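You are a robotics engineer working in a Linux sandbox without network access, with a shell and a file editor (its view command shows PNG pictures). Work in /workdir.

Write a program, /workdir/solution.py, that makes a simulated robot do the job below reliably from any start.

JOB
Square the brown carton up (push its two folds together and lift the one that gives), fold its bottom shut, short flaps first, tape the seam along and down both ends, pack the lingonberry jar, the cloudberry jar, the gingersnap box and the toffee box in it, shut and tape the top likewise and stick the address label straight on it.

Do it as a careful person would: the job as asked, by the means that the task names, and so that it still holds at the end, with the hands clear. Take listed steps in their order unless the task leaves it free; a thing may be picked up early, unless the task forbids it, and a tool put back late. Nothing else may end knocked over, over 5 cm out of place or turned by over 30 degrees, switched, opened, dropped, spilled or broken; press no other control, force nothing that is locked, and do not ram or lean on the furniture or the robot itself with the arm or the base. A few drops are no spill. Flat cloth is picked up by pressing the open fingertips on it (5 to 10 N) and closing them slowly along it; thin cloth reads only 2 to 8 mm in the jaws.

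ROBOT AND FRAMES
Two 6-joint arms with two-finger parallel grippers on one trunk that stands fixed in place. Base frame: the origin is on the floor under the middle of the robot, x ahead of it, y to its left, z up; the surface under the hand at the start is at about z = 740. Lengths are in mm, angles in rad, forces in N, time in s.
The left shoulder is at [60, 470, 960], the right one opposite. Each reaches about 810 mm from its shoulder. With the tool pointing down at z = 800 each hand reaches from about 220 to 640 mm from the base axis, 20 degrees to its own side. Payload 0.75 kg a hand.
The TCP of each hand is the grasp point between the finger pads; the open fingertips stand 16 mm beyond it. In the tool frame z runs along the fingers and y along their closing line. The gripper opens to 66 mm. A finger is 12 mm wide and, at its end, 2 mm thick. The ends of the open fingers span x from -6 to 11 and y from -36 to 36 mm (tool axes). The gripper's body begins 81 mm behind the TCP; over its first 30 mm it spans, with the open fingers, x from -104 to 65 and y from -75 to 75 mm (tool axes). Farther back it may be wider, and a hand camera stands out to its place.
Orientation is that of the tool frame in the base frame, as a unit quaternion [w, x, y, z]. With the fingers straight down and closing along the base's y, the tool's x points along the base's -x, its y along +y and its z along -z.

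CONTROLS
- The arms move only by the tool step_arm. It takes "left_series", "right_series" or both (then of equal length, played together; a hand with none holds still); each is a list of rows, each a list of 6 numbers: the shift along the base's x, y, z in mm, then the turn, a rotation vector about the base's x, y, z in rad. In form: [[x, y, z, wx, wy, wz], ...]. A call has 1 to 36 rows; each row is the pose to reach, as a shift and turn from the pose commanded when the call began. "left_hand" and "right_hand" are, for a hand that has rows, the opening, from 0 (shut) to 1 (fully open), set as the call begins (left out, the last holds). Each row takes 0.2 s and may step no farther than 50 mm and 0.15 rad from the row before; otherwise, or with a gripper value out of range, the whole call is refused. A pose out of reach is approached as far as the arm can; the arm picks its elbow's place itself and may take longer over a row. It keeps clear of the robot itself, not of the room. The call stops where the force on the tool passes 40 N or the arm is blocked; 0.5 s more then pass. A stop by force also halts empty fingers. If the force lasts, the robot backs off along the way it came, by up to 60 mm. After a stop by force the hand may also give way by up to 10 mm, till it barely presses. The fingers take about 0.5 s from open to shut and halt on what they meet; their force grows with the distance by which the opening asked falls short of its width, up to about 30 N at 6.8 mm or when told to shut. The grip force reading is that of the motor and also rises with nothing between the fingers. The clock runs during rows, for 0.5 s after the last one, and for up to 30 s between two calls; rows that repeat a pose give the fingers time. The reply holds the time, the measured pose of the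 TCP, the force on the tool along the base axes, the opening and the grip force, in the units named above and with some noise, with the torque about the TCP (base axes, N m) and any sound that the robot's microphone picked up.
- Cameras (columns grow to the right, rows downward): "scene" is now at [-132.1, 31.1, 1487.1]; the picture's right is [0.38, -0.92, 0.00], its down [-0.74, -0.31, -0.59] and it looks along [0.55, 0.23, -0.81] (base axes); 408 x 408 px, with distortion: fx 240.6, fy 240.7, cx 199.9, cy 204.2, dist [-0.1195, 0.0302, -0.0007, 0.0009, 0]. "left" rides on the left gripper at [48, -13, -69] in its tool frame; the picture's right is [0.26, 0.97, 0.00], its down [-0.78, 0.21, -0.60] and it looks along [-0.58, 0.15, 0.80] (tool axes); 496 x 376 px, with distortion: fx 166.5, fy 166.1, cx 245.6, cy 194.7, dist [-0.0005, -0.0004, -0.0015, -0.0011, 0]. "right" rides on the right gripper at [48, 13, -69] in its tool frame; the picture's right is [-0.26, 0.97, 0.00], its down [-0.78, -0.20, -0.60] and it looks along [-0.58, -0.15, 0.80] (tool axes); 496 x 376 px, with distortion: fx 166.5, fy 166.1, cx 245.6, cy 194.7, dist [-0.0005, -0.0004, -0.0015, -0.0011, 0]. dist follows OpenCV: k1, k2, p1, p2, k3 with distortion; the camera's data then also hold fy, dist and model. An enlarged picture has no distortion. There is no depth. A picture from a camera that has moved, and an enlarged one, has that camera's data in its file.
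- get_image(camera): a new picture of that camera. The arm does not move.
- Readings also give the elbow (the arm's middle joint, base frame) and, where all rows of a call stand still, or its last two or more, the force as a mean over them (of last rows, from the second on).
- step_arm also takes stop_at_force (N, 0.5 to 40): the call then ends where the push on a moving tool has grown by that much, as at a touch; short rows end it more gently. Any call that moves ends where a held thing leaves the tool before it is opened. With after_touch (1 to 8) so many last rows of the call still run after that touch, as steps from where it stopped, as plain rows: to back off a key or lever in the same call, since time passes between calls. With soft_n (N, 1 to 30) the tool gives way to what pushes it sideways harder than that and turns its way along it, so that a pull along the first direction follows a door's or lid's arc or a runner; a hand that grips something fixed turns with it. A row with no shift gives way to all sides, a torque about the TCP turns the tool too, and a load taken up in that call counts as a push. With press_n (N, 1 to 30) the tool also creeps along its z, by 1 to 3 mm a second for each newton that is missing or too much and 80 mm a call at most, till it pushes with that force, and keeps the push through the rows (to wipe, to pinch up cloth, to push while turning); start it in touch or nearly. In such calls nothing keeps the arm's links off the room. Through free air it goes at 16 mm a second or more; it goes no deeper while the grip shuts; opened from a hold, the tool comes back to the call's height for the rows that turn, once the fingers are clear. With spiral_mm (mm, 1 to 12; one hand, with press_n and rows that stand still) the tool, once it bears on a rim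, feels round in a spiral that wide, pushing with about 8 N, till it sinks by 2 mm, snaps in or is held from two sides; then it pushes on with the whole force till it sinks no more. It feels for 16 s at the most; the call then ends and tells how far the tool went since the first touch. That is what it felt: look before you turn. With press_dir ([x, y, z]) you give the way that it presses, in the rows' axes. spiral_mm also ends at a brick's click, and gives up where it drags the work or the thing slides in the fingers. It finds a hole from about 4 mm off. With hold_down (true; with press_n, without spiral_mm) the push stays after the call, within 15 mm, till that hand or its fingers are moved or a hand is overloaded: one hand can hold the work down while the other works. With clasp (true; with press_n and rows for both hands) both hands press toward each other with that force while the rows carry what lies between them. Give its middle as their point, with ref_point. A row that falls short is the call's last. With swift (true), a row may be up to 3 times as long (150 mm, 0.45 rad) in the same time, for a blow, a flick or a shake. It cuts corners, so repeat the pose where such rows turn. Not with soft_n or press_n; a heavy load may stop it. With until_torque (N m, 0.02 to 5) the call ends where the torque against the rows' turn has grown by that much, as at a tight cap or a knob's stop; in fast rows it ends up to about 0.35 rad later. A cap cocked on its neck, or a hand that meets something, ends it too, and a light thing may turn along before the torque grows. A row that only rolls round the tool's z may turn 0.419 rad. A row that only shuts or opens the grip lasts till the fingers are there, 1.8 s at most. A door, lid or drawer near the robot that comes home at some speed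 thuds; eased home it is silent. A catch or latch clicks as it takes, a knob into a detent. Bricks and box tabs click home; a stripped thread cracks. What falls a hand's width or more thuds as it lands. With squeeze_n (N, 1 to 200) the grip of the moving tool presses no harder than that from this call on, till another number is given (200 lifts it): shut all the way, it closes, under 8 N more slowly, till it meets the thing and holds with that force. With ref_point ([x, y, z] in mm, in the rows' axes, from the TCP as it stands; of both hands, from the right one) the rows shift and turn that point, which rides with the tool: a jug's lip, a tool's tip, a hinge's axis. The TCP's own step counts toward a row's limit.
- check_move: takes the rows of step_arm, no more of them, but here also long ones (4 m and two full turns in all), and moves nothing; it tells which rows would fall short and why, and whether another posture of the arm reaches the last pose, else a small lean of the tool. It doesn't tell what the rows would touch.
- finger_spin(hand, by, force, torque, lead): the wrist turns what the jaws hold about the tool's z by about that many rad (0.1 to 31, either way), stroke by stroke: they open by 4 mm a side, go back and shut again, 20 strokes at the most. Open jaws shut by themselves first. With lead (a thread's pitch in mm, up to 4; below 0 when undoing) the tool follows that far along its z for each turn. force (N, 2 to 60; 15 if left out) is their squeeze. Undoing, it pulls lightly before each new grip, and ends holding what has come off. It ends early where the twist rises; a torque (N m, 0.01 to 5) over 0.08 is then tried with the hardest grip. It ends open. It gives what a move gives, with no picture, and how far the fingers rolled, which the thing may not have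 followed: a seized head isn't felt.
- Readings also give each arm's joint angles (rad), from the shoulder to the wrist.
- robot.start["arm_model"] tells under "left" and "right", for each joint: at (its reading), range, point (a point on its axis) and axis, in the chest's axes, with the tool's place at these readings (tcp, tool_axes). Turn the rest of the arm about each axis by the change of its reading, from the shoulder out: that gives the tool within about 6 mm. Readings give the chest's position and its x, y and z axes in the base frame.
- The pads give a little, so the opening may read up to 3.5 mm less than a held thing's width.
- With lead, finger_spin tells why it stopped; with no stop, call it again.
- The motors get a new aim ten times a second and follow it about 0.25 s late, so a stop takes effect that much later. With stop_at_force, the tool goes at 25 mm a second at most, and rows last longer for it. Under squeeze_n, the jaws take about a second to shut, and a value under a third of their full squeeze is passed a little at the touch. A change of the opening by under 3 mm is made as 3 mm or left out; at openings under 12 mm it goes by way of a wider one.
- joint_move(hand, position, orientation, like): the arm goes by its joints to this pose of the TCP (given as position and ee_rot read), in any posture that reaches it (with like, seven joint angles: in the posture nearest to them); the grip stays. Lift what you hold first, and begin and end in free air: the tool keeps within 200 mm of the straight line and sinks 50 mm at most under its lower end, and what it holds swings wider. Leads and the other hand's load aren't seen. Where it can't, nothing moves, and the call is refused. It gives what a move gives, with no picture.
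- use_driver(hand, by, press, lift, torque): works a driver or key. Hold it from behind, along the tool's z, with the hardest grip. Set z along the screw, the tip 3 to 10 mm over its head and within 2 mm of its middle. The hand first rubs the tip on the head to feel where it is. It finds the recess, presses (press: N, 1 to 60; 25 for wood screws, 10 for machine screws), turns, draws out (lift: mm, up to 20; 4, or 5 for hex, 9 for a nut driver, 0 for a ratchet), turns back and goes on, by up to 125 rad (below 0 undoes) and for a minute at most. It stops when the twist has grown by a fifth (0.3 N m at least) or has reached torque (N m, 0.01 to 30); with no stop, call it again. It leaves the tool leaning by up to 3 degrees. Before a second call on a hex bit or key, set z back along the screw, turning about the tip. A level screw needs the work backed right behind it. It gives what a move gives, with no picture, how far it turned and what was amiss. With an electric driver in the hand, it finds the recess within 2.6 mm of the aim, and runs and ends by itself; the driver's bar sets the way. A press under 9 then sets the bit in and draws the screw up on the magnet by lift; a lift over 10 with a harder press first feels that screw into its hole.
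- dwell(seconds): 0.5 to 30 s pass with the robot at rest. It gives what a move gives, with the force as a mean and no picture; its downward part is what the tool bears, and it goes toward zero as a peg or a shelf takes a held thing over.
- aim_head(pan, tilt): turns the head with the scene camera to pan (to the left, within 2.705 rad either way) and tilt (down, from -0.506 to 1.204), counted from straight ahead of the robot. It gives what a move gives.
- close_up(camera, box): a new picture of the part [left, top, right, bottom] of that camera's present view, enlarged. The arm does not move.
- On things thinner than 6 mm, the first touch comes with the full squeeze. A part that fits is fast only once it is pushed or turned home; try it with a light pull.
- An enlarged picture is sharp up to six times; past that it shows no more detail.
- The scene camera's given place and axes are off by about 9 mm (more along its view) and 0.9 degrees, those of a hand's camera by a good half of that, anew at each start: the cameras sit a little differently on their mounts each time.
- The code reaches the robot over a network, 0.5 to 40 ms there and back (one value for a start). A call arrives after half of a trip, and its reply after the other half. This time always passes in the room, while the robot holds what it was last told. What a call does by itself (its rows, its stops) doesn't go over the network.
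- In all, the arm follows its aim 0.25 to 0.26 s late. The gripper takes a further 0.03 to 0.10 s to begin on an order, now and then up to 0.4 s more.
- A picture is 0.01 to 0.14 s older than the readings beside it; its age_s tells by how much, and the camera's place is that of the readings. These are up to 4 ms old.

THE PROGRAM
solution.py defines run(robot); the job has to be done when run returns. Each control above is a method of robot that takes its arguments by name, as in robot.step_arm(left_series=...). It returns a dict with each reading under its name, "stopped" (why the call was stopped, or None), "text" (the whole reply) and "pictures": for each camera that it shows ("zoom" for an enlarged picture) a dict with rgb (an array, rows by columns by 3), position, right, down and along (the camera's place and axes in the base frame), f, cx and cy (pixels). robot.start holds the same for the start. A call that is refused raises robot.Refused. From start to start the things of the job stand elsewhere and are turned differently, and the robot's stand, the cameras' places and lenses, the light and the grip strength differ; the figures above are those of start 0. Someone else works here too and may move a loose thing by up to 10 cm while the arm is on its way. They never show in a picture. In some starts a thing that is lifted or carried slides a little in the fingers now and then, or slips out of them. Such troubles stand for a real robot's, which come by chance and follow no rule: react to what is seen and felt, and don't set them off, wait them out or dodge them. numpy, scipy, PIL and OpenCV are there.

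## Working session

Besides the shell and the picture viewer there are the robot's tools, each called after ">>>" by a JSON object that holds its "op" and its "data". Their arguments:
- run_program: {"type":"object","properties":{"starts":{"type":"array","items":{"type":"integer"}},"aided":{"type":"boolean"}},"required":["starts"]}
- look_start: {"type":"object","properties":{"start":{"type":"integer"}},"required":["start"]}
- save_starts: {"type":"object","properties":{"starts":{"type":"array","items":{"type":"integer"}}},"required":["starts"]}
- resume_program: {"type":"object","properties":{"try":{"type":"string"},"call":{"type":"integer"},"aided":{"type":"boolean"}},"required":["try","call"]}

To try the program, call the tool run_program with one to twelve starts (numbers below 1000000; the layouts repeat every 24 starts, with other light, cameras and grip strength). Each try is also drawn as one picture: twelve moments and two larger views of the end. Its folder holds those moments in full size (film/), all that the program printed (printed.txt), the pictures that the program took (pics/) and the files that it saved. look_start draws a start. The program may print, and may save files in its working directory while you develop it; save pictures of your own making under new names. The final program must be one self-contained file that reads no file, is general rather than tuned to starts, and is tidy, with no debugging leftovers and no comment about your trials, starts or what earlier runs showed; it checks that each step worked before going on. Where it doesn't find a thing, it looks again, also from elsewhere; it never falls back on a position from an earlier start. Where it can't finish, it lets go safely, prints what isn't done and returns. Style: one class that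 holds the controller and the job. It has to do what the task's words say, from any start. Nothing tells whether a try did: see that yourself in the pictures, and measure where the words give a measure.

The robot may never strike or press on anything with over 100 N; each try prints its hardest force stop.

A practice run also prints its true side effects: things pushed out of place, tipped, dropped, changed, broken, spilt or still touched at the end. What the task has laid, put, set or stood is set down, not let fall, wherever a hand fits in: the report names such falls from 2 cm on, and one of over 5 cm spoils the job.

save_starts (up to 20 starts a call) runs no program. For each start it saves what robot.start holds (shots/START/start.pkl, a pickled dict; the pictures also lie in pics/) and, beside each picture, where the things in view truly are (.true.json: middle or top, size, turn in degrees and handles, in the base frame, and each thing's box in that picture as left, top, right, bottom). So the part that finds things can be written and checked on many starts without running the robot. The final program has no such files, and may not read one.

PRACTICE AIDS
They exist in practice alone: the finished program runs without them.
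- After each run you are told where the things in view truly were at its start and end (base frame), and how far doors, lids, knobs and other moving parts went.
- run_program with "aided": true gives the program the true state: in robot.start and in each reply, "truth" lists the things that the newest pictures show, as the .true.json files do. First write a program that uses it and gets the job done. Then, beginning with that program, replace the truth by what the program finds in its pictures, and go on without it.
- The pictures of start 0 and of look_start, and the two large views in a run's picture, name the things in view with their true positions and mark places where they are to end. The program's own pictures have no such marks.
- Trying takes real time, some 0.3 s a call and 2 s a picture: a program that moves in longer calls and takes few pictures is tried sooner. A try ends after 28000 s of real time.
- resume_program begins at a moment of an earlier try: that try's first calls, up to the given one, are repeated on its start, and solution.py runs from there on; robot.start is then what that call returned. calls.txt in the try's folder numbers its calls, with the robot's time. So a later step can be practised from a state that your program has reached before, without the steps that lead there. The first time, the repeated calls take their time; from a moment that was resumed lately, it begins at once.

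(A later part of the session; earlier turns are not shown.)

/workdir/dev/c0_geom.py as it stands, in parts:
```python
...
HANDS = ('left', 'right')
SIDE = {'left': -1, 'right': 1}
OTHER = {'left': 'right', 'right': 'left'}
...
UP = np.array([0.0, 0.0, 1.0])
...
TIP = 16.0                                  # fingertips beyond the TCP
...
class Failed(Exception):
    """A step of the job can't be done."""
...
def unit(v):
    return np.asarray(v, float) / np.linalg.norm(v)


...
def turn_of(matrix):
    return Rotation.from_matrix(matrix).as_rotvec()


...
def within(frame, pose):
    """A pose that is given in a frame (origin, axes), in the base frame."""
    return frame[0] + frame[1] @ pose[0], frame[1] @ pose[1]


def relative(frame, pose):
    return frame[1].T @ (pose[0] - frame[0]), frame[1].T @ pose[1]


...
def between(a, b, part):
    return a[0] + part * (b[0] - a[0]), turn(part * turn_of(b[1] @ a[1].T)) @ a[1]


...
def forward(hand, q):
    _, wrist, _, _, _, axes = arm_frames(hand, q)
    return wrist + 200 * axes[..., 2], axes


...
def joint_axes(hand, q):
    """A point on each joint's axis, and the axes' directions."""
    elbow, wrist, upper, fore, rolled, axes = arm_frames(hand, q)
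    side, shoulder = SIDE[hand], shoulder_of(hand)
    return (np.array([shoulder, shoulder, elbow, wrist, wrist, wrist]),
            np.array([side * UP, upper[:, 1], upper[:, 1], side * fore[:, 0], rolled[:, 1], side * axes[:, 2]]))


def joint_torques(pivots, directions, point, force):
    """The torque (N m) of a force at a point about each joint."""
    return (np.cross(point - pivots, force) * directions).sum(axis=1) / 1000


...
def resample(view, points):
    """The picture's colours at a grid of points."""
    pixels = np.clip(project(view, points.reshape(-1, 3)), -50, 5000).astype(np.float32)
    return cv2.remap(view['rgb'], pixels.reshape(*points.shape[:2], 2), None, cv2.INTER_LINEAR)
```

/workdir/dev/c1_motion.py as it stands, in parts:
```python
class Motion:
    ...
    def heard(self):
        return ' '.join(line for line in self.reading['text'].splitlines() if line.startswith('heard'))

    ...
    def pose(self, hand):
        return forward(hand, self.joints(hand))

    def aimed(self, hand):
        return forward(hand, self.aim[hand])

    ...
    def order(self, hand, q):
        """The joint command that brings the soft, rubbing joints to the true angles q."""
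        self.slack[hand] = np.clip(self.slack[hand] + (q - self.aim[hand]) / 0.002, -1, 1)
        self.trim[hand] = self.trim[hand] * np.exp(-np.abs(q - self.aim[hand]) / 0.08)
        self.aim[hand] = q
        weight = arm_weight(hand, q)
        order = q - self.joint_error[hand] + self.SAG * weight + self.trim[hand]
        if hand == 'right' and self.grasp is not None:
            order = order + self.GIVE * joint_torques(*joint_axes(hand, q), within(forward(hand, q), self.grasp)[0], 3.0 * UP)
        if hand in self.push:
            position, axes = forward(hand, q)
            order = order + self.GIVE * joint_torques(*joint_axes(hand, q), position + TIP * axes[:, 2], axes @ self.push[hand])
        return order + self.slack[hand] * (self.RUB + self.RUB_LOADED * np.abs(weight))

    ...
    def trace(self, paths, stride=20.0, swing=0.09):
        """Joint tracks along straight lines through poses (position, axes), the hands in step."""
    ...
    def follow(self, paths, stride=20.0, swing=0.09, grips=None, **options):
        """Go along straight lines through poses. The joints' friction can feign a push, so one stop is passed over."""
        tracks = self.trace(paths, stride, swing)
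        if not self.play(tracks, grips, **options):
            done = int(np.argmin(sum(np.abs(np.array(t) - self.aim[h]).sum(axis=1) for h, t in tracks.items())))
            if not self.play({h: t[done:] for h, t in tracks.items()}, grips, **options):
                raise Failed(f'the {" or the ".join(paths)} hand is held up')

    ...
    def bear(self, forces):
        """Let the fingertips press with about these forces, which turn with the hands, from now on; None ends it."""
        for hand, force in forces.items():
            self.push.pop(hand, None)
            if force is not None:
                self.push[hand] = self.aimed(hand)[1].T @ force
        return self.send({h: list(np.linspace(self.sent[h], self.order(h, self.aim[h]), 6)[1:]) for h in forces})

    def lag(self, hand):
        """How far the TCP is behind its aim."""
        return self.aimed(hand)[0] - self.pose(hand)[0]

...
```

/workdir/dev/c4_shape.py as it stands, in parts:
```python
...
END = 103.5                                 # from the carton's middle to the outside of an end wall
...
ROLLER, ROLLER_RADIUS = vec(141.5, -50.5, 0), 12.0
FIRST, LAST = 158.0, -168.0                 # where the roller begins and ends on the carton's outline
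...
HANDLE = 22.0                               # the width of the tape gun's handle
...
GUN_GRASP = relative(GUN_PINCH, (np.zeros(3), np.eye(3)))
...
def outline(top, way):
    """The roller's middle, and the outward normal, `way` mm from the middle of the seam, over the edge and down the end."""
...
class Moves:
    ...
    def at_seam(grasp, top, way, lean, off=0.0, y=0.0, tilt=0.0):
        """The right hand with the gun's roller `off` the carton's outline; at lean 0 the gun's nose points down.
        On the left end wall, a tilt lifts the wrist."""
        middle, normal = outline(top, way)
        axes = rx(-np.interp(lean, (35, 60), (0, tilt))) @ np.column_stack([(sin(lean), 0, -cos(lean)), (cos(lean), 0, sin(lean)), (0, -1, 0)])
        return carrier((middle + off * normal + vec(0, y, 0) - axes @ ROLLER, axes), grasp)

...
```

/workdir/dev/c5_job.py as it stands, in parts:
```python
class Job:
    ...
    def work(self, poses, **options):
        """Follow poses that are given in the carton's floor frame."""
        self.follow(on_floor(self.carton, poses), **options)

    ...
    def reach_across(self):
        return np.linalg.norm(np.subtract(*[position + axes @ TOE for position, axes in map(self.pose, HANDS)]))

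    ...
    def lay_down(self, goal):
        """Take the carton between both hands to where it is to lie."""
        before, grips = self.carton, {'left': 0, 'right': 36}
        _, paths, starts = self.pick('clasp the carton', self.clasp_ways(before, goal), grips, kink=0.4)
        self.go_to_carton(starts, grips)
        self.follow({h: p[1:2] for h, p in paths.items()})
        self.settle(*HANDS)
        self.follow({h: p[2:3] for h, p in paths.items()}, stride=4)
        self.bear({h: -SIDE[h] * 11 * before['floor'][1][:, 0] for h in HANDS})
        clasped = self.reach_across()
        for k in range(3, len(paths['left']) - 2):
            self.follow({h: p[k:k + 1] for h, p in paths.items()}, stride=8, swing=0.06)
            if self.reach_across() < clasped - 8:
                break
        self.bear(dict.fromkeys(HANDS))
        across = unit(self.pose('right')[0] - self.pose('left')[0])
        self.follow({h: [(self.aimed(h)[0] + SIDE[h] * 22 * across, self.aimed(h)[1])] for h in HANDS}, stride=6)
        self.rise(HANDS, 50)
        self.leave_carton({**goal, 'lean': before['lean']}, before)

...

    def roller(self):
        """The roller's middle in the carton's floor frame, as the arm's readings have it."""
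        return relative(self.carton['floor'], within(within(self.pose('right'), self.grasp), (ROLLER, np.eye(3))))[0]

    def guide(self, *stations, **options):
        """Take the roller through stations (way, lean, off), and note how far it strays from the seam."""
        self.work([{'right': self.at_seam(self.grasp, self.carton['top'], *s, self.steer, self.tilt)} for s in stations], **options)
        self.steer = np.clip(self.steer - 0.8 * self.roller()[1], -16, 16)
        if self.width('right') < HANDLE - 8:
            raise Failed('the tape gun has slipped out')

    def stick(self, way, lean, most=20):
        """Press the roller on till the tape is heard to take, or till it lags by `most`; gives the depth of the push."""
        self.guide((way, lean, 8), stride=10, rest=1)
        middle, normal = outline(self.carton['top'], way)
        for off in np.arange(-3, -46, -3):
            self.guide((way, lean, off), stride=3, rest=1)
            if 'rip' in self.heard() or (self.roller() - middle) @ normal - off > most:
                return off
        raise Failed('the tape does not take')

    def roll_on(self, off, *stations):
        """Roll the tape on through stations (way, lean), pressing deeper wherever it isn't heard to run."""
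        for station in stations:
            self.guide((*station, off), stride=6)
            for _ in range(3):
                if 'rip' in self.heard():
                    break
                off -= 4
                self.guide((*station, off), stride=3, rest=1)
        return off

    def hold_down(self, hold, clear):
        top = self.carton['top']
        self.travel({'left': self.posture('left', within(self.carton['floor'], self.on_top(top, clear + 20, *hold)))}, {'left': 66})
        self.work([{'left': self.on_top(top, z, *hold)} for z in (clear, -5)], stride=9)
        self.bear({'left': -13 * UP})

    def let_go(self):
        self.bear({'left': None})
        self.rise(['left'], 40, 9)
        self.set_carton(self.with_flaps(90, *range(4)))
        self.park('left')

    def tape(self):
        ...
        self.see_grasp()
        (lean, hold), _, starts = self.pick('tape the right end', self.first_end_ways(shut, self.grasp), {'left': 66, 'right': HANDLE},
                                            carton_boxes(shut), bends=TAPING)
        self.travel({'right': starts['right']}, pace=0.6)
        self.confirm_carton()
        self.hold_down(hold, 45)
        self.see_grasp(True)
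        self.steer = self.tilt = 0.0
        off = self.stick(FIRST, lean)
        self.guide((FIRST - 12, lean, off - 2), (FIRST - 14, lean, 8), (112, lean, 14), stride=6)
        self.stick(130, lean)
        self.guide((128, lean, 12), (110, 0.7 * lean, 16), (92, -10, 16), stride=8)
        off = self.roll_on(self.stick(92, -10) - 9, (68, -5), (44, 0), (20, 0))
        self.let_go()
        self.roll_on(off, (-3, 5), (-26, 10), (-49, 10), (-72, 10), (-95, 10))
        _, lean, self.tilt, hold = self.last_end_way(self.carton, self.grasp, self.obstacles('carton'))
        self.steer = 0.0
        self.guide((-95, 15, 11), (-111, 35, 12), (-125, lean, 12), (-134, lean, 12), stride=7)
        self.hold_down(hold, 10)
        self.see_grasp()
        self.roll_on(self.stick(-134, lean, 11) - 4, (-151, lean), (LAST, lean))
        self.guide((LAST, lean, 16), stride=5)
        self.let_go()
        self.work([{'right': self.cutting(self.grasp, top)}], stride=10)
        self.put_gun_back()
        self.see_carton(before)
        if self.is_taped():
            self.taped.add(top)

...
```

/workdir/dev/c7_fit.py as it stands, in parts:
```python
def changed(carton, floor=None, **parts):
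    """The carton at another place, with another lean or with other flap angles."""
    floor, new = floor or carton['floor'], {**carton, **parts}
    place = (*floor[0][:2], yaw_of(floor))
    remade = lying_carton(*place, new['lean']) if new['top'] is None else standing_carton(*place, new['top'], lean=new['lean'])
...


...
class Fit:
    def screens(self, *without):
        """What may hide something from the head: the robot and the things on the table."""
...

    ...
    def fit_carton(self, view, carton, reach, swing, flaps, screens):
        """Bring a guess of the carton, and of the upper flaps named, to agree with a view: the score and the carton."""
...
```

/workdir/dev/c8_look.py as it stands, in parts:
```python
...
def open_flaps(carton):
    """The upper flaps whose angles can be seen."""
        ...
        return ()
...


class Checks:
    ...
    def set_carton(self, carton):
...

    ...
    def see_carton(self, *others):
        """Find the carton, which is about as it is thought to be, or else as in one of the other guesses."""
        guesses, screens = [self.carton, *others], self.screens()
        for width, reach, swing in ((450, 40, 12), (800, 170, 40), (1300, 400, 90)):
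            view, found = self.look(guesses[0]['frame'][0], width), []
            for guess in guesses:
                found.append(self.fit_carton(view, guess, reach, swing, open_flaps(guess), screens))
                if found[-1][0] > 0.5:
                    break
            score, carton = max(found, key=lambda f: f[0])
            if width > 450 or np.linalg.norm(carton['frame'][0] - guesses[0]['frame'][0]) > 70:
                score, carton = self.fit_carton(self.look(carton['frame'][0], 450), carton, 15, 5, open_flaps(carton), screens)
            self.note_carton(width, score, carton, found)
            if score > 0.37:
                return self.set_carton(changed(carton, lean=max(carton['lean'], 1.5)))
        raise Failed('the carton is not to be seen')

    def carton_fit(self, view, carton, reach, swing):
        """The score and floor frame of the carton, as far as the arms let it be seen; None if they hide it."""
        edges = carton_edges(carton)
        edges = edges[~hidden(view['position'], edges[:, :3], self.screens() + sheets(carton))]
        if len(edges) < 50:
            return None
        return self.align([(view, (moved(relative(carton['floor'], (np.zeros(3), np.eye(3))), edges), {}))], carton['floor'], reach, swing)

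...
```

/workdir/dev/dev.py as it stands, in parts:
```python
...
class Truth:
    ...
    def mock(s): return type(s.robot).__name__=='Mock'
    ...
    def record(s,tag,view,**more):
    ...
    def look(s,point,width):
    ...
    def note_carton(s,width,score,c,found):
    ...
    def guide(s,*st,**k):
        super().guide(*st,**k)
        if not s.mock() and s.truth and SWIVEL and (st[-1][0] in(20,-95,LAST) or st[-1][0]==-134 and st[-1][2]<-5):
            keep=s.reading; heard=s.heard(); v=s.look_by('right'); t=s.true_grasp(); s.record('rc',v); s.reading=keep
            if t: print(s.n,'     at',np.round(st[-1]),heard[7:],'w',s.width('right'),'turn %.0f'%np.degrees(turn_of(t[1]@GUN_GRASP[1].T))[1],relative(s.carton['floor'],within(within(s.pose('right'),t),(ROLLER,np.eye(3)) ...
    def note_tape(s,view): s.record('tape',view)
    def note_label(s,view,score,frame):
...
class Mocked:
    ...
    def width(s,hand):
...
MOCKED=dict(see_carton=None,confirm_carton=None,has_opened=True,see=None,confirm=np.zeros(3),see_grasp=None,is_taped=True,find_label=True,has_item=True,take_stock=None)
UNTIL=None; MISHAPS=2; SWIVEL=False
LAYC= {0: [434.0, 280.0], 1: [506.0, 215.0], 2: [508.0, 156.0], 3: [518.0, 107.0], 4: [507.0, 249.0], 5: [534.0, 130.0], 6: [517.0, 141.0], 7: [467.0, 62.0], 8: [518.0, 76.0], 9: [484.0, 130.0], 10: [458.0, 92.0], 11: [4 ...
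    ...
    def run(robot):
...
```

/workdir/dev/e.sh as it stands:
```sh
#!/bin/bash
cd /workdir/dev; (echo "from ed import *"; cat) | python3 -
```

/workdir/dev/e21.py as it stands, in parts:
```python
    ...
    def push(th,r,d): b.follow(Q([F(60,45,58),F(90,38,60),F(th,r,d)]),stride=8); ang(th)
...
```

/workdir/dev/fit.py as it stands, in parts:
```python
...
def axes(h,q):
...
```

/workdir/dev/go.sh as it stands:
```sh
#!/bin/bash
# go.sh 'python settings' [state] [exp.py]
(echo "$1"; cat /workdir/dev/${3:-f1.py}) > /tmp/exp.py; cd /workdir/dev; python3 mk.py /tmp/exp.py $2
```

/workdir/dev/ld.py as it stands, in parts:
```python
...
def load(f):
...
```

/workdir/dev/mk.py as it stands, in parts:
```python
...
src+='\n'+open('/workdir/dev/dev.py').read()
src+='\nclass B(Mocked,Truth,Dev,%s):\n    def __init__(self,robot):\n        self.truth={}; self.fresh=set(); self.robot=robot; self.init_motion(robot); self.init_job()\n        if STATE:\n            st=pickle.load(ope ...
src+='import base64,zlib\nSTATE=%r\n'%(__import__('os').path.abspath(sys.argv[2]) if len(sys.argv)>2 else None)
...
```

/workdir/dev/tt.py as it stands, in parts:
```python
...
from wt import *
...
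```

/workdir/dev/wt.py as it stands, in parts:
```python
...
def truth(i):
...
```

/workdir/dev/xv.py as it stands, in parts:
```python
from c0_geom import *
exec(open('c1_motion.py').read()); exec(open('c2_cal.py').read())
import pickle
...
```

```bash
cd /workdir/dev; ls ../runs/090_start110/s*_carton.png ../runs/090_start98/s*_{carton,tape}.png ../runs/090_start110/s*tape.png | sed 's/.*start//' | tr '\n' ' '; cat > tv.py <<'EOF'
"""tv.py pkl...: the carton's top and ends, unrolled"""
import sys,pickle
from wt import *
out=[]
for f in sys.argv[1:]:
    d=pickle.load(open(f,'rb')); c=d['prior']; v=d['view']; top=c['top']
    w=np.arange(-175,175,0.5); y=np.arange(80,-80,-0.5)
    P=np.zeros((len(y),len(w),3)); P[...,0]=np.clip(w,-END,END); P[...,1]=y[:,None]; P[...,2]=top-np.maximum(np.abs(w)-END,0)
    im=resample(v,c['floor'][0]+P@c['floor'][1].T).copy()
    for yy in(-24,0,24): im[int((80-yy)*2),::12]=(255,0,0)
    out.append(im)
while len(out)%2: out.append(out[0]*0)
cv2.imwrite('/workdir/pics/m.png',np.vstack([np.hstack(out[i:i+2]) for i in range(0,len(out),2)])[...,::-1])
EOF
sed -n 18,123p ../runs/090_start98/log.txt | grep -v "confirm\|see15" | cut -c1-120
```

```text
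110/s056_carton.png 110/s096_carton.png 110/s117_carton.png 110/s133_carton.png 110/s143_carton.png 110/s158_carton.png 110/s244_carton.png 110/s329_carton.png 110/s330_tape.png 110/s353_carton.png 110/s371_carton.png 110/s384_carton.png 110/s397_carton.png 110/s410_carton.png 98/s055_carton.png 98/s093_carton.png 98/s107_carton.png 98/s117_carton.png 98/s127_carton.png 98/s142_carton.png 98/s227_carton.png 98/s321_carton.png 98/s414_carton.png 98/s509_carton.png 98/s510_tape.png 98/s537_carton.png 98/s551_carton.png 98/s559_carton.png 98/s577_carton.png 98/s594_carton.png == 142 tape 280s cpu 51
154   grasp 0.47 turn -4 err [ 1. -4. 11.] w 22.4
163   grasp 0.46 turn -3 err [-3.  0.  0.] w 21.8
181      at [ 20   0 -18]  w 21.8 turn 0 [ 14. -11. 185.] tilt 0.0
183      at [ 20   0 -22]  w 21.8 turn 1 [ 15. -10. 185.] tilt 0.0
185      at [ 20   0 -26]  w 21.8 turn 1 [ 12. -15. 186.] tilt 0.0
187      at [ 20   0 -30]  w 21.8 turn 1 [ 10. -14. 186.] tilt 0.0
STOP 201 stopped in row 3 (right hand): the force on the tool passed its limit at 40 N (the reading
STOP 205 stopped in row 3 (right hand): the force on the tool passed its limit at 40 N (the reading
STOP 206 stopped in row 4 (right hand): the force on the tool passed its limit at 40 N (the reading
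Mishap: the right hand is held up.
  >> 211 heard: snap
214   grasp 0.61 turn 4 err [-2. -6. -2.] w 21.8
219   grasp 0.63 turn 1 err [ 2. -2. -1.] w 21.8
227 429s carton 450 0.56 [ 351. -127.] -50 lean 89 [90. 90. 90. 90.] | err [2. 1.] -1 tilt 90 lean 90 [91. 97. 90. 97.]
== 233 tape 429s cpu 55
245   grasp 0.55 turn -1 err [ 2. -8.  4.] w 22.0
254   grasp 0.50 turn -1 err [-4. -3.  0.] w 21.8
272      at [ 20   0 -18]  w 21.8 turn 2 [ 15. -11. 186.] tilt 0.0
274      at [ 20   0 -22]  w 21.8 turn 3 [ 13. -12. 185.] tilt 0.0
276      at [ 20   0 -26]  w 21.8 turn 4 [ 11. -13. 186.] tilt 0.0
278      at [ 20   0 -30]  w 22.0 turn 4 [  7. -16. 185.] tilt 0.0
STOP 292 stopped in row 2 (right hand): the force on the tool passed its limit at 40 N (the reading
STOP 294 stopped in row 3 (right hand): the force on the tool passed its limit at 40 N (the reading
  >> 296 heard: snap
STOP 297 stopped in row 3 (right hand): the force on the tool passed its limit at 40 N (the reading
STOP 299 stopped in row 2 (right hand): the force on the tool passed its limit at 40 N (the reading
STOP 300 stopped in row 4 (right hand): the force on the tool passed its limit at 40 N (the reading
Mishap: the right hand is held up.
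308   grasp 0.62 turn 8 err [-3. -7.  1.] w 21.8
313   grasp 0.67 turn 8 err [ 3. -2. -2.] w 21.8
321 580s carton 450 0.57 [ 350. -120.] -49 lean 89 [90. 90. 91. 89.] | err [2. 0.] -1 tilt 90 lean 90 [91. 97. 90. 97.]
== 327 tape 580s cpu 59
339   grasp 0.50 turn 0 err [ 1. -7.  4.] w 22.0
348   grasp 0.45 turn 4 err [-5.  0. -0.] w 21.8
367      at [ 20   0 -18]  w 21.8 turn 8 [ 15. -14. 185.] tilt 0.0
369      at [ 20   0 -22]  w 21.8 turn 9 [ 11. -13. 186.] tilt 0.0
371      at [ 20   0 -26]  w 21.8 turn 9 [ 13. -13. 185.] tilt 0.0
373      at [ 20   0 -30]  w 21.8 turn 9 [  9. -14. 185.] tilt 0.0
STOP 387 stopped in row 2 (right hand): the force on the tool passed its limit at 40 N (the reading
STOP 389 stopped in row 3 (right hand): the force on the tool passed its limit at 40 N (the reading
  >> 391 heard: snap
STOP 392 stopped in row 3 (right hand): the force on the tool passed its limit at 40 N (the reading
STOP 393 stopped in row 4 (right hand): the force on the tool passed its limit at 41 N (the reading
Mishap: the right hand is held up.
401   grasp 0.68 turn 13 err [-3. -6.  3.] w 21.8
406   grasp 0.63 turn 12 err [ 1. -2.  3.] w 21.8
414 731s carton 450 0.56 [ 348. -114.] -48 lean 89 [90. 90. 90. 91.] | err [2. 0.] -1 tilt 90 lean 90 [91. 97. 90. 97.]
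== 420 tape 731s cpu 63
432   grasp 0.54 turn -0 err [ 1. -6.  5.] w 22.0
441   grasp 0.46 turn -1 err [-4. -1.  0.] w 21.8
456      at [ 20   0 -12] rip w 21.7 turn -2 [ 18.   3. 187.] tilt 0.0
465      at [-95  10 -12] rip w 21.7 turn 0 [-92.  -3. 185.] tilt 0.0
471   grasp 0.66 turn -1 err [-1. -7.  4.] w 21.7
475      at [-134   78   -6]  w 21.7 turn 0 [-113.   -6.  153.] tilt 0
477      at [-134   78   -9]  w 21.7 turn 0 [-113.   -5.  153.] tilt 0
479      at [-134   78  -12] rip w 21.7 turn -0 [-113.   -4.  152.] tilt 0
483      at [-168.   78.  -20.]  w 22.2 turn 1 [-112.   -8.  112.] tilt 0
485      at [-168.   78.  -24.]  w 22.6 turn 2 [-112.  -10.  106.] tilt 0
487      at [-168.   78.  -28.]  w 23.5 turn 2 [-112.   -8.   97.] tilt 0
489      at [-168.   78.  -32.]  w 23.9 turn 2 [-112.  -11.   91.] tilt 0
491      at [-168.   78.   16.]  w 24.1 turn 2 [-144.  -10.   90.] tilt 0
  >> 495 heard: snap
496   grasp 0.31 turn -21 err [ 12. -40.  77.] w 24.1
496   grasp 0.31 turn -21 err [ 12. -40.  77.] w 24.1
501   grasp 0.47 turn -19 err [ 4. -3. -4.] w 21.7
509 897s carton 450 0.55 [ 353. -116.] -48 lean 89 [90. 90. 90. 90.] | err [1. 0.] -1 tilt 90 lean 90 [91. 96. 91. 95.]
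== 510 roll_over 897s cpu 66
```

```bash
cd /workdir/dev; R=../runs/090_start; python3 tv.py ${R}110/d244_carton.pkl ${R}110/d329_carton.pkl ${R}98/d227_carton.pkl ${R}98/d321_carton.pkl ${R}98/d414_carton.pkl ${R}98/d509_carton.pkl; python3 tt.py 98 164 182
```

```text
164 [121  -1 135] push [2 0 1] lean -65 21.8 [  9   7 -14]  
165 [112   1 136] push [4 2 1] lean -64 21.8 [ 10   8 -13]  
166 [112   1 136] push [7 3 1] lean -64 21.8 [ 12   8 -13]  
167 [112   1 136] push [10  5  2] lean -64 21.8 [ 12   9 -13] rip 
168 [117  -6 189] push [ 0 -1  0] lean -65 21.8 [  3   2 -13]  
169 [120   1 165] push [0 1 2] lean -65 21.8 [-7 -8  1]  
170 [111   1 164] push [3 2 1] lean -65 21.8 [ 10   8 -13]  
171 [111   0 164] push [6 3 1] lean -64 21.8 [ 12   8 -12]  
172 [110   0 164] push [8 3 1] lean -64 21.8 [ 13   7 -12] rip 
173 [ 91  -2 199] push [-1  2 -1] lean -10 21.8 [  4   1 -12]  
174 [ 89  -1 194] push [-2  2  3] lean -10 21.8 [3 0 0]  
175 [ 90   1 185] push [-2  4  5] lean -11 21.8 [-1  1  4]  
176 [ 88   1 185] push [-3  5  7] lean -11 21.8 [0 2 5]  
177 [ 88   1 185] push [-4  6 10] lean -11 21.8 [0 2 7] rip 
178 [ 65   4 184] push [-3 11 18] lean -7 21.8 [5 9 2] rip 
179 [ 43   0 184] push [-1 11 19] lean -1 21.8 [3 9 2] rip 
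180 [ 20   0 184] push [ 0 11 19] lean -1 21.8 [ 3 -9  5]  
182 [ 20   4 184] push [ 0 15 22] lean -1 21.8 [ 3  3 15]  
```

View /workdir/pics/m.png

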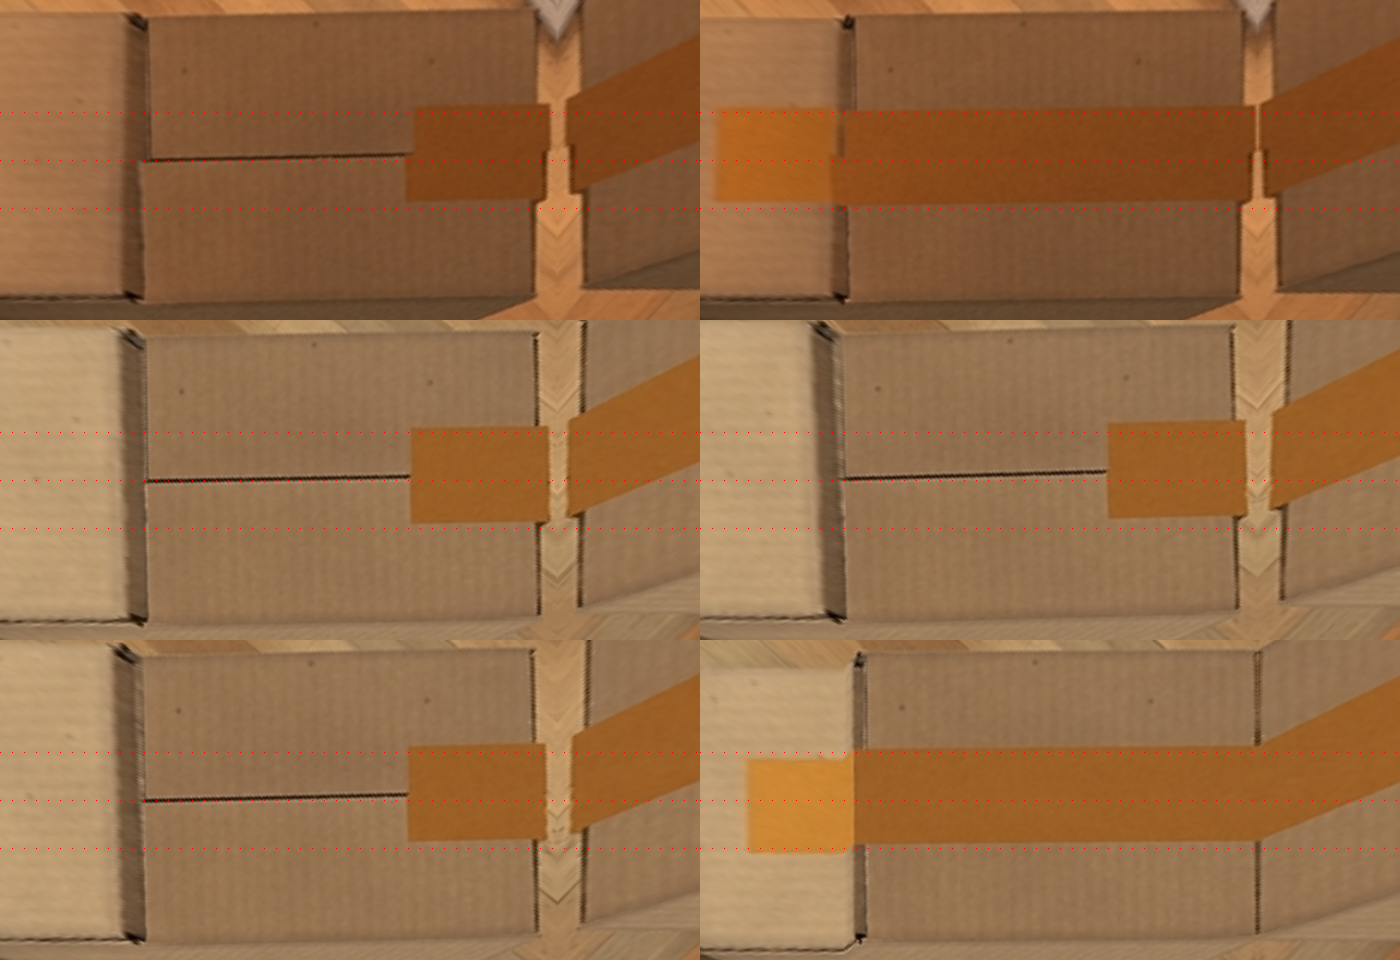

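```bash
cd /workdir/dev; ./e.sh <<'EOF'
sub('c1_motion.py',"""            position, axes = forward(hand, q)
            order = order + self.GIVE * joint_torques(*joint_axes(hand, q), position + TIP * axes[:, 2], axes @ self.push[hand])
""","""            order = order + self.GIVE * joint_torques(*joint_axes(hand, q), *within(forward(hand, q), self.push[hand]))
""")
sub('c1_motion.py',"self.push[hand] = self.aimed(hand)[1].T @ force","self.push[hand] = TIP * UP, self.aimed(hand)[1].T @ force")
between('c5_job.py',"    def roller(self):","    def hold_down(",'''    def roller(self):
        """The roller's middle in the carton's floor frame, as the arm's readings have it."""
        return relative(self.carton['floor'], within(within(self.pose('right'), self.grasp), (ROLLER, np.eye(3))))[0]

    def guide(self, *stations, force=0.0, **options):
        """Take the roller through stations (way, lean, off), pressing it on with about this force, and keep it to the seam.
        Pressed on, the gun swivels in the jaws till the roller lies flat, which then runs in line with the TCP."""
        poses = [self.at_seam(self.grasp, self.carton['top'], *s, self.steer, self.tilt) for s in stations]
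        normal = outline(self.carton['top'], stations[-1][0])[1]
        self.push['right'] = self.grasp[0] + self.grasp[1] @ ROLLER, -force * normal @ poses[-1][1]
        self.work([{'right': pose} for pose in poses], **options)
        stray = relative(self.carton['floor'], self.pose('right'))[0][1] - poses[-1][0][1] + self.steer if force > 4 else self.roller()[1]
        self.steer = np.clip(self.steer - 0.8 * stray, -12, 12)
        if self.width('right') < HANDLE - 8:
            raise Failed('the tape gun has slipped out')

    def stick(self, way, lean, most=16.0):
        """Press the roller on till the tape is heard to take, or with the most force; gives the force."""
        self.guide((way, lean, 8), stride=10, rest=1)
        self.guide((way, lean, 0), stride=3, rest=1)
        for force in np.arange(1.5, most + 0.1, 1.5):
            self.guide((way, lean, 0), force=force, rest=2)
            if 'rip' in self.heard():
                break
        return force

    def roll_on(self, force, *stations):
        """Roll the tape on through stations (way, lean), pressing harder where it isn't heard to run."""
        silent = 0
        for station in stations:
            self.guide((*station, 0), force=force, stride=6)
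            silent = 0 if 'rip' in self.heard() else silent + 1
            if silent > 1:
                raise Failed('the tape does not run')
            force += 2.5 * silent
        return force

''')
between('c5_job.py',"        off = self.stick(FIRST, lean)","        _, lean, self.tilt, hold","""        self.guide((FIRST - 12, lean, 0), force=self.stick(FIRST, lean) + 1, stride=6)
        self.guide((FIRST - 14, lean, 8), (112, lean, 14), stride=6)
        self.stick(130, lean)
        self.guide((128, lean, 12), (110, 0.7 * lean, 16), (92, -10, 16), stride=8)
        force = self.roll_on(self.stick(92, -10) + 3, (68, -5), (44, 0), (20, 0))
        self.let_go()
        self.roll_on(force, (-3, 5), (-26, 10), (-49, 10), (-72, 10), (-95, 10))
""")
sub('c5_job.py',"self.roll_on(self.stick(-134, lean, 11) - 4, (-151, lean), (LAST, lean))","self.roll_on(self.stick(-134, lean, 9) + 1.5, (-151, lean), (LAST, lean))")
sub('dev.py',"""if not s.mock() and s.truth and SWIVEL and (st[-1][0] in(20,-95,LAST) or st[-1][0]==-134 and st[-1][2]<-5):""","""if not s.mock() and s.truth and SWIVEL and k.get('force') and (st[-1][0] in(FIRST-12,20,-49,-95,LAST) or st[-1][0] in(92,-134) and 'rip' in s.heard()):""")
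sub('dev.py',"print(s.n,'     at',np.round(st[-1]),heard[7:]","print(s.n,'     at',st[-1][0],'f %.1f steer %.0f'%(k['force'],s.steer),heard[7:]")
sub('mk.py','st["push"]={h:v for h,v in st.get("push",{}).items() if np.ndim(v)}','st["push"]={}')
EOF
cat > tt.py <<'EOF'
"""tt.py START from to: the roller along the tape"""
import sys,glob,pickle
from wt import *
d=sorted(glob.glob('/workdir/runs/*_start%s*'%sys.argv[1]))[-1]
fs=sorted(glob.glob(d+'/d*_grasp2.pkl')); G=[pickle.load(open(f,'rb')) for f in fs]; N=[int(f.split('/')[-1][1:4]) for f in fs]
for e in pickle.load(open(d+'/trace.pkl','rb')):
    if int(sys.argv[2])<=e['n']<=int(sys.argv[3]) and e['name']=='step_arm' and e['right']['moved'] and e['floor']:
        g=[x['true'] for x,n in zip(G,N) if n<=e['n'] and x['true']]; g=g[-1] if g else GUN_GRASP
        a=e['right']; loc=lambda q:relative(e['floor'],within(within(forward('right',q),g),(ROLLER,np.eye(3))))
        r,m=loc(a['q']),loc(a['aim']); t=relative(e['floor'],forward('right',a['q']))[0]
        print(e['n'],r[0].round().astype(int),'lag',(r[0]-m[0]).round().astype(int),'tcpy %.0f'%t[1],'rot',np.degrees(turn_of(r[1]@m[1].T)).round().astype(int),a['w'],e.get('heard','')[7:],e['stop'] and 'STOP' or '')
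EOF
./go.sh 'UNTIL="roll_over"; MISHAPS=1; SWIVEL=True' ../runs/090_start98/at142.pkl; python3 mock.py 2 v | tail -5
```

```text
== 142 tape 0s cpu 1
== 203 roll_over 151s cpu 3
Traceback (most recent call last):
  File "/workdir/solution.py", line 2565, in run
    if type(robot).__name__=='Mock': return f(robot)
                                            ~^^^^^^^
  File "/workdir/solution.py", line 2586, in run
    B(robot).run()
    ~~~~~~~~~~~~^^
  File "/workdir/solution.py", line 1930, in run
    self.do_job()
    ~~~~~~~~~~~^^
  File "/workdir/solution.py", line 1907, in do_job
    step = self.next_step()
  File "/workdir/solution.py", line 2539, in next_step
    if (f.__name__,s.carton['top'])==UNTIL or f.__name__==UNTIL: raise KeyError('until')
                                                                 ^^^^^^^^^^^^^^^^^^^^^^^
KeyError: 'until'
```

>>> {"op": "resume_program", "data": {"try": "090_start98", "call": 142, "aided": true}}

```text
start 98: the program ran to its end; ended at 442 s after 86 calls; force stops 0; side effects: none; picture: runs/091_start98/film.png
truly, at the start (base frame, mm): brown carton middle [416.0, -94.0, 742.0], turned -120.0 degrees; lingonberry jar middle [385.0, 278.0, 781.0], turned -95.0 degrees; brown carton inside top [377.0, -72.0, 813.0], turned -120.0 degrees; cloudberry jar middle [376.0, 168.0, 781.0], turned -95.0 degrees; gingersnap box middle [298.0, 285.0, 768.0], turned -95.0 degrees; toffee box middle [290.0, 175.0, 765.0], turned -95.0 degrees; address label middle [508.0, 156.0, 815.0], turned -106.0 degrees; preserve board middle [339.0, 226.0, 744.0], turned -95.0 degrees; label feeder middle [533.0, 149.0, 777.0], turned -106.0 degrees; brown carton left bottom flap middle [360.0, -26.0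, 748.0], turned to 0.0 degrees (shut 90.0, open 0.0); brown carton front bottom flap middle [341.0, -50.0, 742.0], turned to 0.0 degrees (shut 90.0, open 0.0); brown carton back bottom flap middle [270.0, -171.0, 751.0], turned to 0.0 degrees (shut 90.0, open 0.0); brown carton left wall middle [431.0, -68.0, 748.0], turned to 2.0 degrees (shut 90.0, open 0.0); brown carton back wall middle [345.0, -215.0, 751.0], turned to 178.0 degrees (shut 90.0, open 0.0); brown carton left top flap middle [502.0, -110.0, 748.0], turned to 0.0 degrees (shut 90.0, open 0.0); brown carton front top flap middle [490.0, -138.0, 742.0], turned to 0.0 degrees (shut 90.0, open 0.0)
truly, at the end (base frame, mm): brown carton middle [299.0, -180.0, 861.0], turned -51.0 degrees; lingonberry jar middle [385.0, 278.0, 781.0], turned -95.0 degrees; brown carton inside top [355.0, -135.0, 906.0], turned -51.0 degrees; cloudberry jar middle [376.0, 168.0, 781.0], turned -95.0 degrees; gingersnap box middle [298.0, 285.0, 768.0], turned -95.0 degrees; toffee box middle [290.0, 175.0, 765.0], turned -95.0 degrees; address label middle [508.0, 156.0, 815.0], turned -106.0 degrees; blue tape gun middle [411.0, -446.0, 769.0], turned 7.0 degrees; brown carton right bottom flap middle [397.0, -186.0, 905.0], turned to 95.6 degrees (shut 90.0, open 0.0); brown carton right wall middle [420.0, -213.0, 861.0], turned to 89.9 degrees (shut 90.0, open 0.0); brown carton front bottom flap middle [327.0, -158.0, 912.0], turned to 90.6 degrees (shut 90.0, open 0.0)
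truly, parts that move: brown carton left bottom flap turns from 90 (shut) to 0 (open) degrees: 0 at the start, 0 to 146.4 on the way, 94.5 at the end; brown carton front bottom flap turns from 90 (shut) to 0 (open) degrees: 0 at the start, -1.5 to 90.8 on the way, 90.6 at the end; brown carton back bottom flap turns from 90 (shut) to 0 (open) degrees: 0 at the start, -1.5 to 90.8 on the way, 90.7 at the end; brown carton left wall turns from 90 (shut) to 0 (open) degrees: 2 at the start, 2 to 135.1 on the way, 89.9 at the end; brown carton back wall turns from 90 (shut) to 0 (open) degrees: 178 at the start, 45 to 178 on the way, 90.1 at the end; brown carton left top flap turns from 90 (shut) to 0 (open) degrees: 0 at the start, 0 to 0 on the way, 0 at the end; brown carton front top flap turns from 90 (shut) to 0 (open) degrees: 0 at the start, -2.5 to 1.3 on the way, 0.1 at the end; brown carton back top flap turns from 90 (shut) to 0 (open) degrees: 0 at the start, 0 to 4.2 on the way, 1.2 at the end
EXC KeyError('until') [('run', 2568), ('run', 2586), ('run', 1930), ('do_job', 1907), ('next_step', 2539)]
```

```bash
cd /workdir/dev; cut -c1-120 ../runs/091_start98/log.txt | grep -v "see15\|confirm"; python3 tt.py 98 164 218
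```

```text
== 142 tape 280s cpu 1
154   grasp 0.50 turn -4 err [ 2. -5. 11.] w 22.2
163   grasp 0.45 turn -3 err [-3.  0. -0.] w 21.8
169      at 146.0 f 4.0 steer 2  w 21.8 turn -5 [111.  -2. 144.] tilt 0.0
180      at 92 f 3.0 steer -1 rip w 21.8 turn -3 [ 88.  -3. 186.] tilt 0.0
184      at 20 f 6.0 steer 1 rip w 21.8 turn -3 [ 19.  -1. 185.] tilt 0.0
191      at -49 f 6.0 steer -1 rip w 21.8 turn -2 [-53.  -5. 185.] tilt 0.0
194      at -95 f 6.0 steer -1 rip w 21.8 turn -2 [-98.  -7. 185.] tilt 0.0
200   grasp 0.70 turn -4 err [-1. -7.  0.] w 21.8
205      at -134 f 3.0 steer 0 rip w 21.8 turn -4 [-116.   -2.  155.] tilt 0
208      at -168.0 f 4.5 steer 2 rip w 22.0 turn -3 [-116.   -6.  121.] tilt 0
  >> 213 heard: snap
214   grasp 0.58 turn -5 err [  2. -13.   5.] w 21.8
219   grasp 0.57 turn -6 err [ 1. -2.  2.] w 21.8
227 442s carton 450 0.56 [ 357. -132.] -50 lean 90 [90. 90. 90. 90.] | err [1. 1.] 0 tilt 90 lean 90 [91. 96. 91. 94.]
== 228 roll_over 442s cpu 5
EXC KeyError('until') [('run', 2568), ('run', 2586), ('run', 1930), ('do_job', 1907), ('next_step', 2539)]
164 [120   1 137] lag [0 1 2] tcpy 4 rot [1 0 0] 21.8  
165 [113   0 136] lag [1 1 1] tcpy 2 rot [1 0 0] 21.8  
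166 [112   0 136] lag [1 1 1] tcpy 2 rot [ 1 -1  0] 21.8  
167 [112  -1 136] lag [0 0 1] tcpy 2 rot [ 1 -1  0] 21.8 rip 
168 [111  -3 144] lag [ 0 -3 -3] tcpy 1 rot [ 1 -1  1] 21.8  
170 [118   2 189] lag [0 0 0] tcpy 5 rot [1 0 0] 21.8  
171 [120   2 165] lag [1 1 2] tcpy 4 rot [1 0 0] 21.8  
172 [112   1 164] lag [0 1 1] tcpy 4 rot [1 0 0] 21.8  
173 [112   0 164] lag [0 1 2] tcpy 3 rot [1 0 0] 21.8  
174 [111  -1 164] lag [-1  0  1] tcpy 3 rot [1 0 1] 21.8 rip 
175 [ 90   1 200] lag [-1  1  0] tcpy 4 rot [0 0 0] 21.8  
176 [ 91   2 194] lag [-1  3  2] tcpy 3 rot [1 0 0] 21.8  
177 [ 90   1 187] lag [-2  3  3] tcpy 3 rot [1 0 1] 21.8  
178 [ 91   0 185] lag [-1  3  1] tcpy 2 rot [0 0 0] 21.8  
179 [ 92  -2 185] lag [0 1 1] tcpy 1 rot [0 1 0] 21.8 rip 
181 [ 70  -5 184] lag [ 2 -3  0] tcpy -0 rot [-1  0 -1] 21.8 rip 
182 [ 48  -3 184] lag [ 4 -5  0] tcpy 2 rot [-1 -1  0] 21.8 rip, rip 
183 [ 24   2 185] lag [3 0 1] tcpy 6 rot [ 0 -1  0] 21.8 rip 
188 [ -2   0 186] lag [ 1 -1  2] tcpy 4 rot [0 0 0] 21.8 rip 
189 [-22   1 186] lag [4 1 2] tcpy 4 rot [ 0 -1  0] 21.8 rip 
190 [-45   1 186] lag [3 1 2] tcpy 4 rot [0 0 0] 21.8 rip 
192 [-69  -1 187] lag [3 0 3] tcpy 3 rot [ 0 -1  0] 21.8 rip 
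193 [-92   0 187] lag [2 0 3] tcpy 4 rot [0 0 0] 21.8 rip 
195 [-118    1  169] lag [5 1 9] tcpy 4 rot [1 6 0] 21.8  
196 [-125    1  162] lag [-1  1  3] tcpy 3 rot [1 1 0] 21.8  
201 [-125    1  156] lag [-2  2  3] tcpy 4 rot [1 0 0] 21.8  
202 [-116   -1  153] lag [-1  1  0] tcpy 3 rot [1 0 0] 21.8  
203 [-115   -1  154] lag [0 0 1] tcpy 3 rot [1 0 0] 21.8  
204 [-115   -1  154] lag [0 0 1] tcpy 3 rot [1 0 0] 21.8 rip 
206 [-115   -2  143] lag [ 0 -2  7] tcpy 3 rot [ 2  0 -1] 22.0 rip 
207 [-114   -2  125] lag [ 1 -2  6] tcpy 3 rot [ 1  0 -1] 22.0 rip 
209 [-131    1  122] lag [0 0 2] tcpy 5 rot [1 1 0] 22.0  
213 [-140    2  270] lag [-1  2  0] tcpy 5 rot [1 0 0] 21.8 snap 
215 [-183  120  225] lag [ 1  2 -3] tcpy 156 rot [0 0 0] 21.8  
217 [333  56 385] lag [-59 109 241] tcpy -93 rot [ 24 -31  13] 21.8  
218 [393 -53 145] lag [2 0 1] tcpy -186 rot [0 1 0] 21.8  
```

```bash
cd /workdir/dev; cat ro.py; python3 ro.py 110 332 350; mv ../runs/091_start98 ../runs/091_start98x; python3 ro.py 98 514 534;  mv ../runs/091_start98x ../runs/091_start98
```

```text
import sys,glob,pickle
from c0_geom import *
np.set_printoptions(precision=0, suppress=True, linewidth=170)
d=sorted(glob.glob('/workdir/runs/*_start%s*'%sys.argv[1]))[-1]
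for e in pickle.load(open(d+'/trace.pkl','rb')):
    if int(sys.argv[2])<=e['n']<=int(sys.argv[3]) and e['name']=='step_arm':
        P={h:forward(h,e[h]['q']) for h in HANDS}; A={h:forward(h,e[h]['aim']) for h in HANDS}; t={h:P[h][0]+P[h][1]@vec(5,0,16) for h in HANDS}; a={h:A[h][0]+A[h][1]@vec(5,0,16) for h in HANDS}
        x=unit(a['right']-a['left']); R=np.column_stack([x,np.cross(UP,x),UP])
        print(e['n'],t['left'],t['right'],'%.0f'%np.linalg.norm(t['left']-t['right']),'lag',*[R.T@(a[h]-t[h]) for h in HANDS],'F',*[R.T@e[h]['F'] for h in HANDS])
333 [ 291.  520. 1071.] [ 434. -221.  917.] 770 lag [0. 4. 3.] [ 0.  1. -0.] F [-0.  2.  1.] [-1.  1.  4.]
334 [250. -41. 914.] [ 432. -220.  917.] 255 lag [-2.  2. -1.] [ 2.  1. -0.] F [ 0. -1.  5.] [-1. -1.  3.]
336 [249. -40. 875.] [ 437. -220.  878.] 260 lag [ 0.  2. -1.] [-1. -3. -1.] F [ 0. -1.  4.] [-6. -6.  6.]
337 [250. -40. 874.] [ 434. -222.  875.] 259 lag [-0.  2. -0.] [-0.  1.  2.] F [12. -7. -3.] [2. 2. 3.]
338 [250. -37. 874.] [ 435. -222.  878.] 262 lag [ 2. -1.  0.] [-1.  0. -1.] F [11. -8. -2.] [-1. -1. -8.]
339 [266. -56. 876.] [ 420. -207.  877.] 216 lag [-1.  1. -2.] [-2.  0. -0.] F [-12.   7.   1.] [  7.   6. -10.]
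340 [263. -66. 881.] [ 420. -214.  879.] 215 lag [-6. 10. -7.] [-6.  5. -2.] F [-18.  -1.   3.] [17.  5. -7.]
341 [262. -66. 898.] [ 418. -214.  892.] 215 lag [-5. 11. -8.] [-5.  7.  0.] F [-15.  -1.  -7.] [ 23.   9. -11.]
342 [280. -67. 924.] [ 431. -219.  910.] 215 lag [ -6.  15. -11.] [-6.  6. -2.] F [-17.  -0.  -6.] [ 15.   0. -10.]
343 [302. -65. 943.] [ 444. -224.  918.] 215 lag [ -7.  14. -14.] [-7.  7. -1.] F [-18.  -2.  -4.] [18.  2. -9.]
344 [329. -60. 948.] [ 458. -231.  922.] 215 lag [ -9.   9. -11.] [-9.  6. -1.] F [-32.   3.   1.] [ 19.   1. -11.]
345 [363. -57. 954.] [ 455. -213.  922.] 184 lag [-15.  -1. -18.] [17.  7. -5.] F [-14.   1.   0.] [-4. -7. -1.]
346 [358. -46. 942.] [ 470. -222.  918.] 210 lag [-3. -3. -6.] [ 2. -1. -0.] F [ 1. -0.  2.] [-4. -7.  0.]
347 [346. -23. 938.] [ 480. -242.  915.] 258 lag [ 0. -3.  0.] [ 1.  0. -0.] F [16. -0. -0.] [-7. -9.  3.]
348 [345. -23. 989.] [ 483. -243.  965.] 260 lag [ 0. -3. -1.] [-1. -2. -1.] F [ 2. -0. -7.] [ 0.  1. -8.]
349 [ 297.  520. 1071.] [ 483. -243.  967.] 793 lag [-0. -2.  3.] [-1. -2. -2.] F [1. 9. 3.] [-0.  3. -6.]
350 [ 296.  521. 1071.] [ 643. -445. 1102.] 1026 lag [ 0. -1.  3.] [ 1. -1.  1.] F [2. 7. 2.] [ 4. 12. -1.]
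```

```bash
cd /workdir/dev; ./e.sh <<'EOF'
between('c5_job.py',"        self.bear({h: -SIDE[h] * 11 * before","        self.bear(dict.fromkeys(HANDS))\n        across","""        axis, shift, clasped = before['floor'][1][:, 0], dict.fromkeys(HANDS, 0.0), self.reach_across()
        for k in (2, *range(2, len(paths['left']) - 2)):
            if k == 2:
                force = (4.5 if before['top'] is None else 9.0) / (1 + (not self.push))
                self.bear({h: -SIDE[h] * force * axis for h in HANDS})
                clasped = self.reach_across()
            axis, lags = unit(self.pose('right')[0] - self.pose('left')[0]), {h: self.lag(h) - shift[h] for h in HANDS}
            shift = {h: shift[h] + 0.6 * (lags[h] - axis * (axis @ (lags[h] - lags[OTHER[h]])) / 2) for h in HANDS}
            self.follow({h: [(p[k][0] + shift[h], p[k][1])] for h, p in paths.items()}, stride=8, swing=0.06)
            self.note_clasp(paths, k)
            if self.reach_across() < clasped - 8:
                break
""")
between('c8_look.py',"        guesses, screens = [self.carton, *others]","    def carton_fit(","""        guesses, screens, best = [self.carton, *others], self.screens(), (0.37, None)
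        for width, reach, swing in ((450, 40, 12), (800, 170, 40), (1300, 400, 90)):
            view, found = self.look(guesses[0]['frame'][0], width), []
            for guess in guesses:
                found.append(self.fit_carton(view, guess, reach, swing, open_flaps(guess), screens))
                if found[-1][0] > 0.5:
                    break
            score, carton = max(found, key=lambda f: f[0])
            if width > 450 or np.linalg.norm(carton['frame'][0] - guesses[0]['frame'][0]) > 70:
                score, carton = self.fit_carton(self.look(carton['frame'][0], 450), carton, 15, 5, open_flaps(carton), screens)
            self.note_carton(width, score, carton, found)
            best = max(best, (score, carton), key=lambda f: f[0])
            if best[0] > 0.46:
                break
        if best[1] is None:
            raise Failed('the carton is not to be seen')
        self.set_carton(changed(best[1], lean=max(best[1]['lean'], 1.5)))

""")
sub('dev.py',"    def note_tape(",'''    def note_clasp(s,paths,k):
        if s.mock() or not CLASP: return
        keep=s.reading; v=s.look(s.pose('left')[0]/2+s.pose('right')[0]/2,450); s.record('clasp',v); s.reading=keep; c=s.truth['carton']; R=s.carton['floor'][1]
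        print(s.n,'   clasp',k,'%.0f'%s.reach_across(),*[((s.pose(h)[0]-paths[h][k][0])@R).round().astype(int) for h in HANDS],'tilt',c['tilt'],'yaw',c['yaw'],'z',c['centre'][2])
    def note_tape(''')
sub('dev.py',"SWIVEL=False","SWIVEL=False; CLASP=False")
EOF
./go.sh 'UNTIL="stand_up"; MISHAPS=1; CLASP=True' ../runs/091_start98/at228.pkl; python3 mock.py 2 v | grep -v '^ ' | tail -3; wc -l ../runs/091_start98/calls.txt; tail -1 ../runs/091_start98/calls.txt | cut -c1-100
```

```text
== 228 roll_over 0s cpu 1
== 255 stand_up 49s cpu 2

228 ../runs/091_start98/calls.txt
228 441.9 s close_upTraceback (most recent call last):
  File "/workdir/solution.py", line 2578, in run
    if type(robot).__name__=='Mock': return f(robot)
                                            ~^^^^^^^
  File "/workdir/solution.py", line 2599, in run
    B(robot).run()
    ~~~~~~~~~~~~^^
  File "/workdir/solution.py", line 1936, in run
    self.do_job()
    ~~~~~~~~~~~^^
  File "/workdir/solution.py", line 1913, in do_job
    step = self.next_step()
  File "/workdir/solution.py", line 2552, in next_step
    if (f.__name__,s.carton['top'])==UNTIL or f.__name__==UNTIL: raise KeyError('until')
                                                                 ^^^^^^^^^^^^^^^^^^^^^^^
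KeyError: 'until'
```

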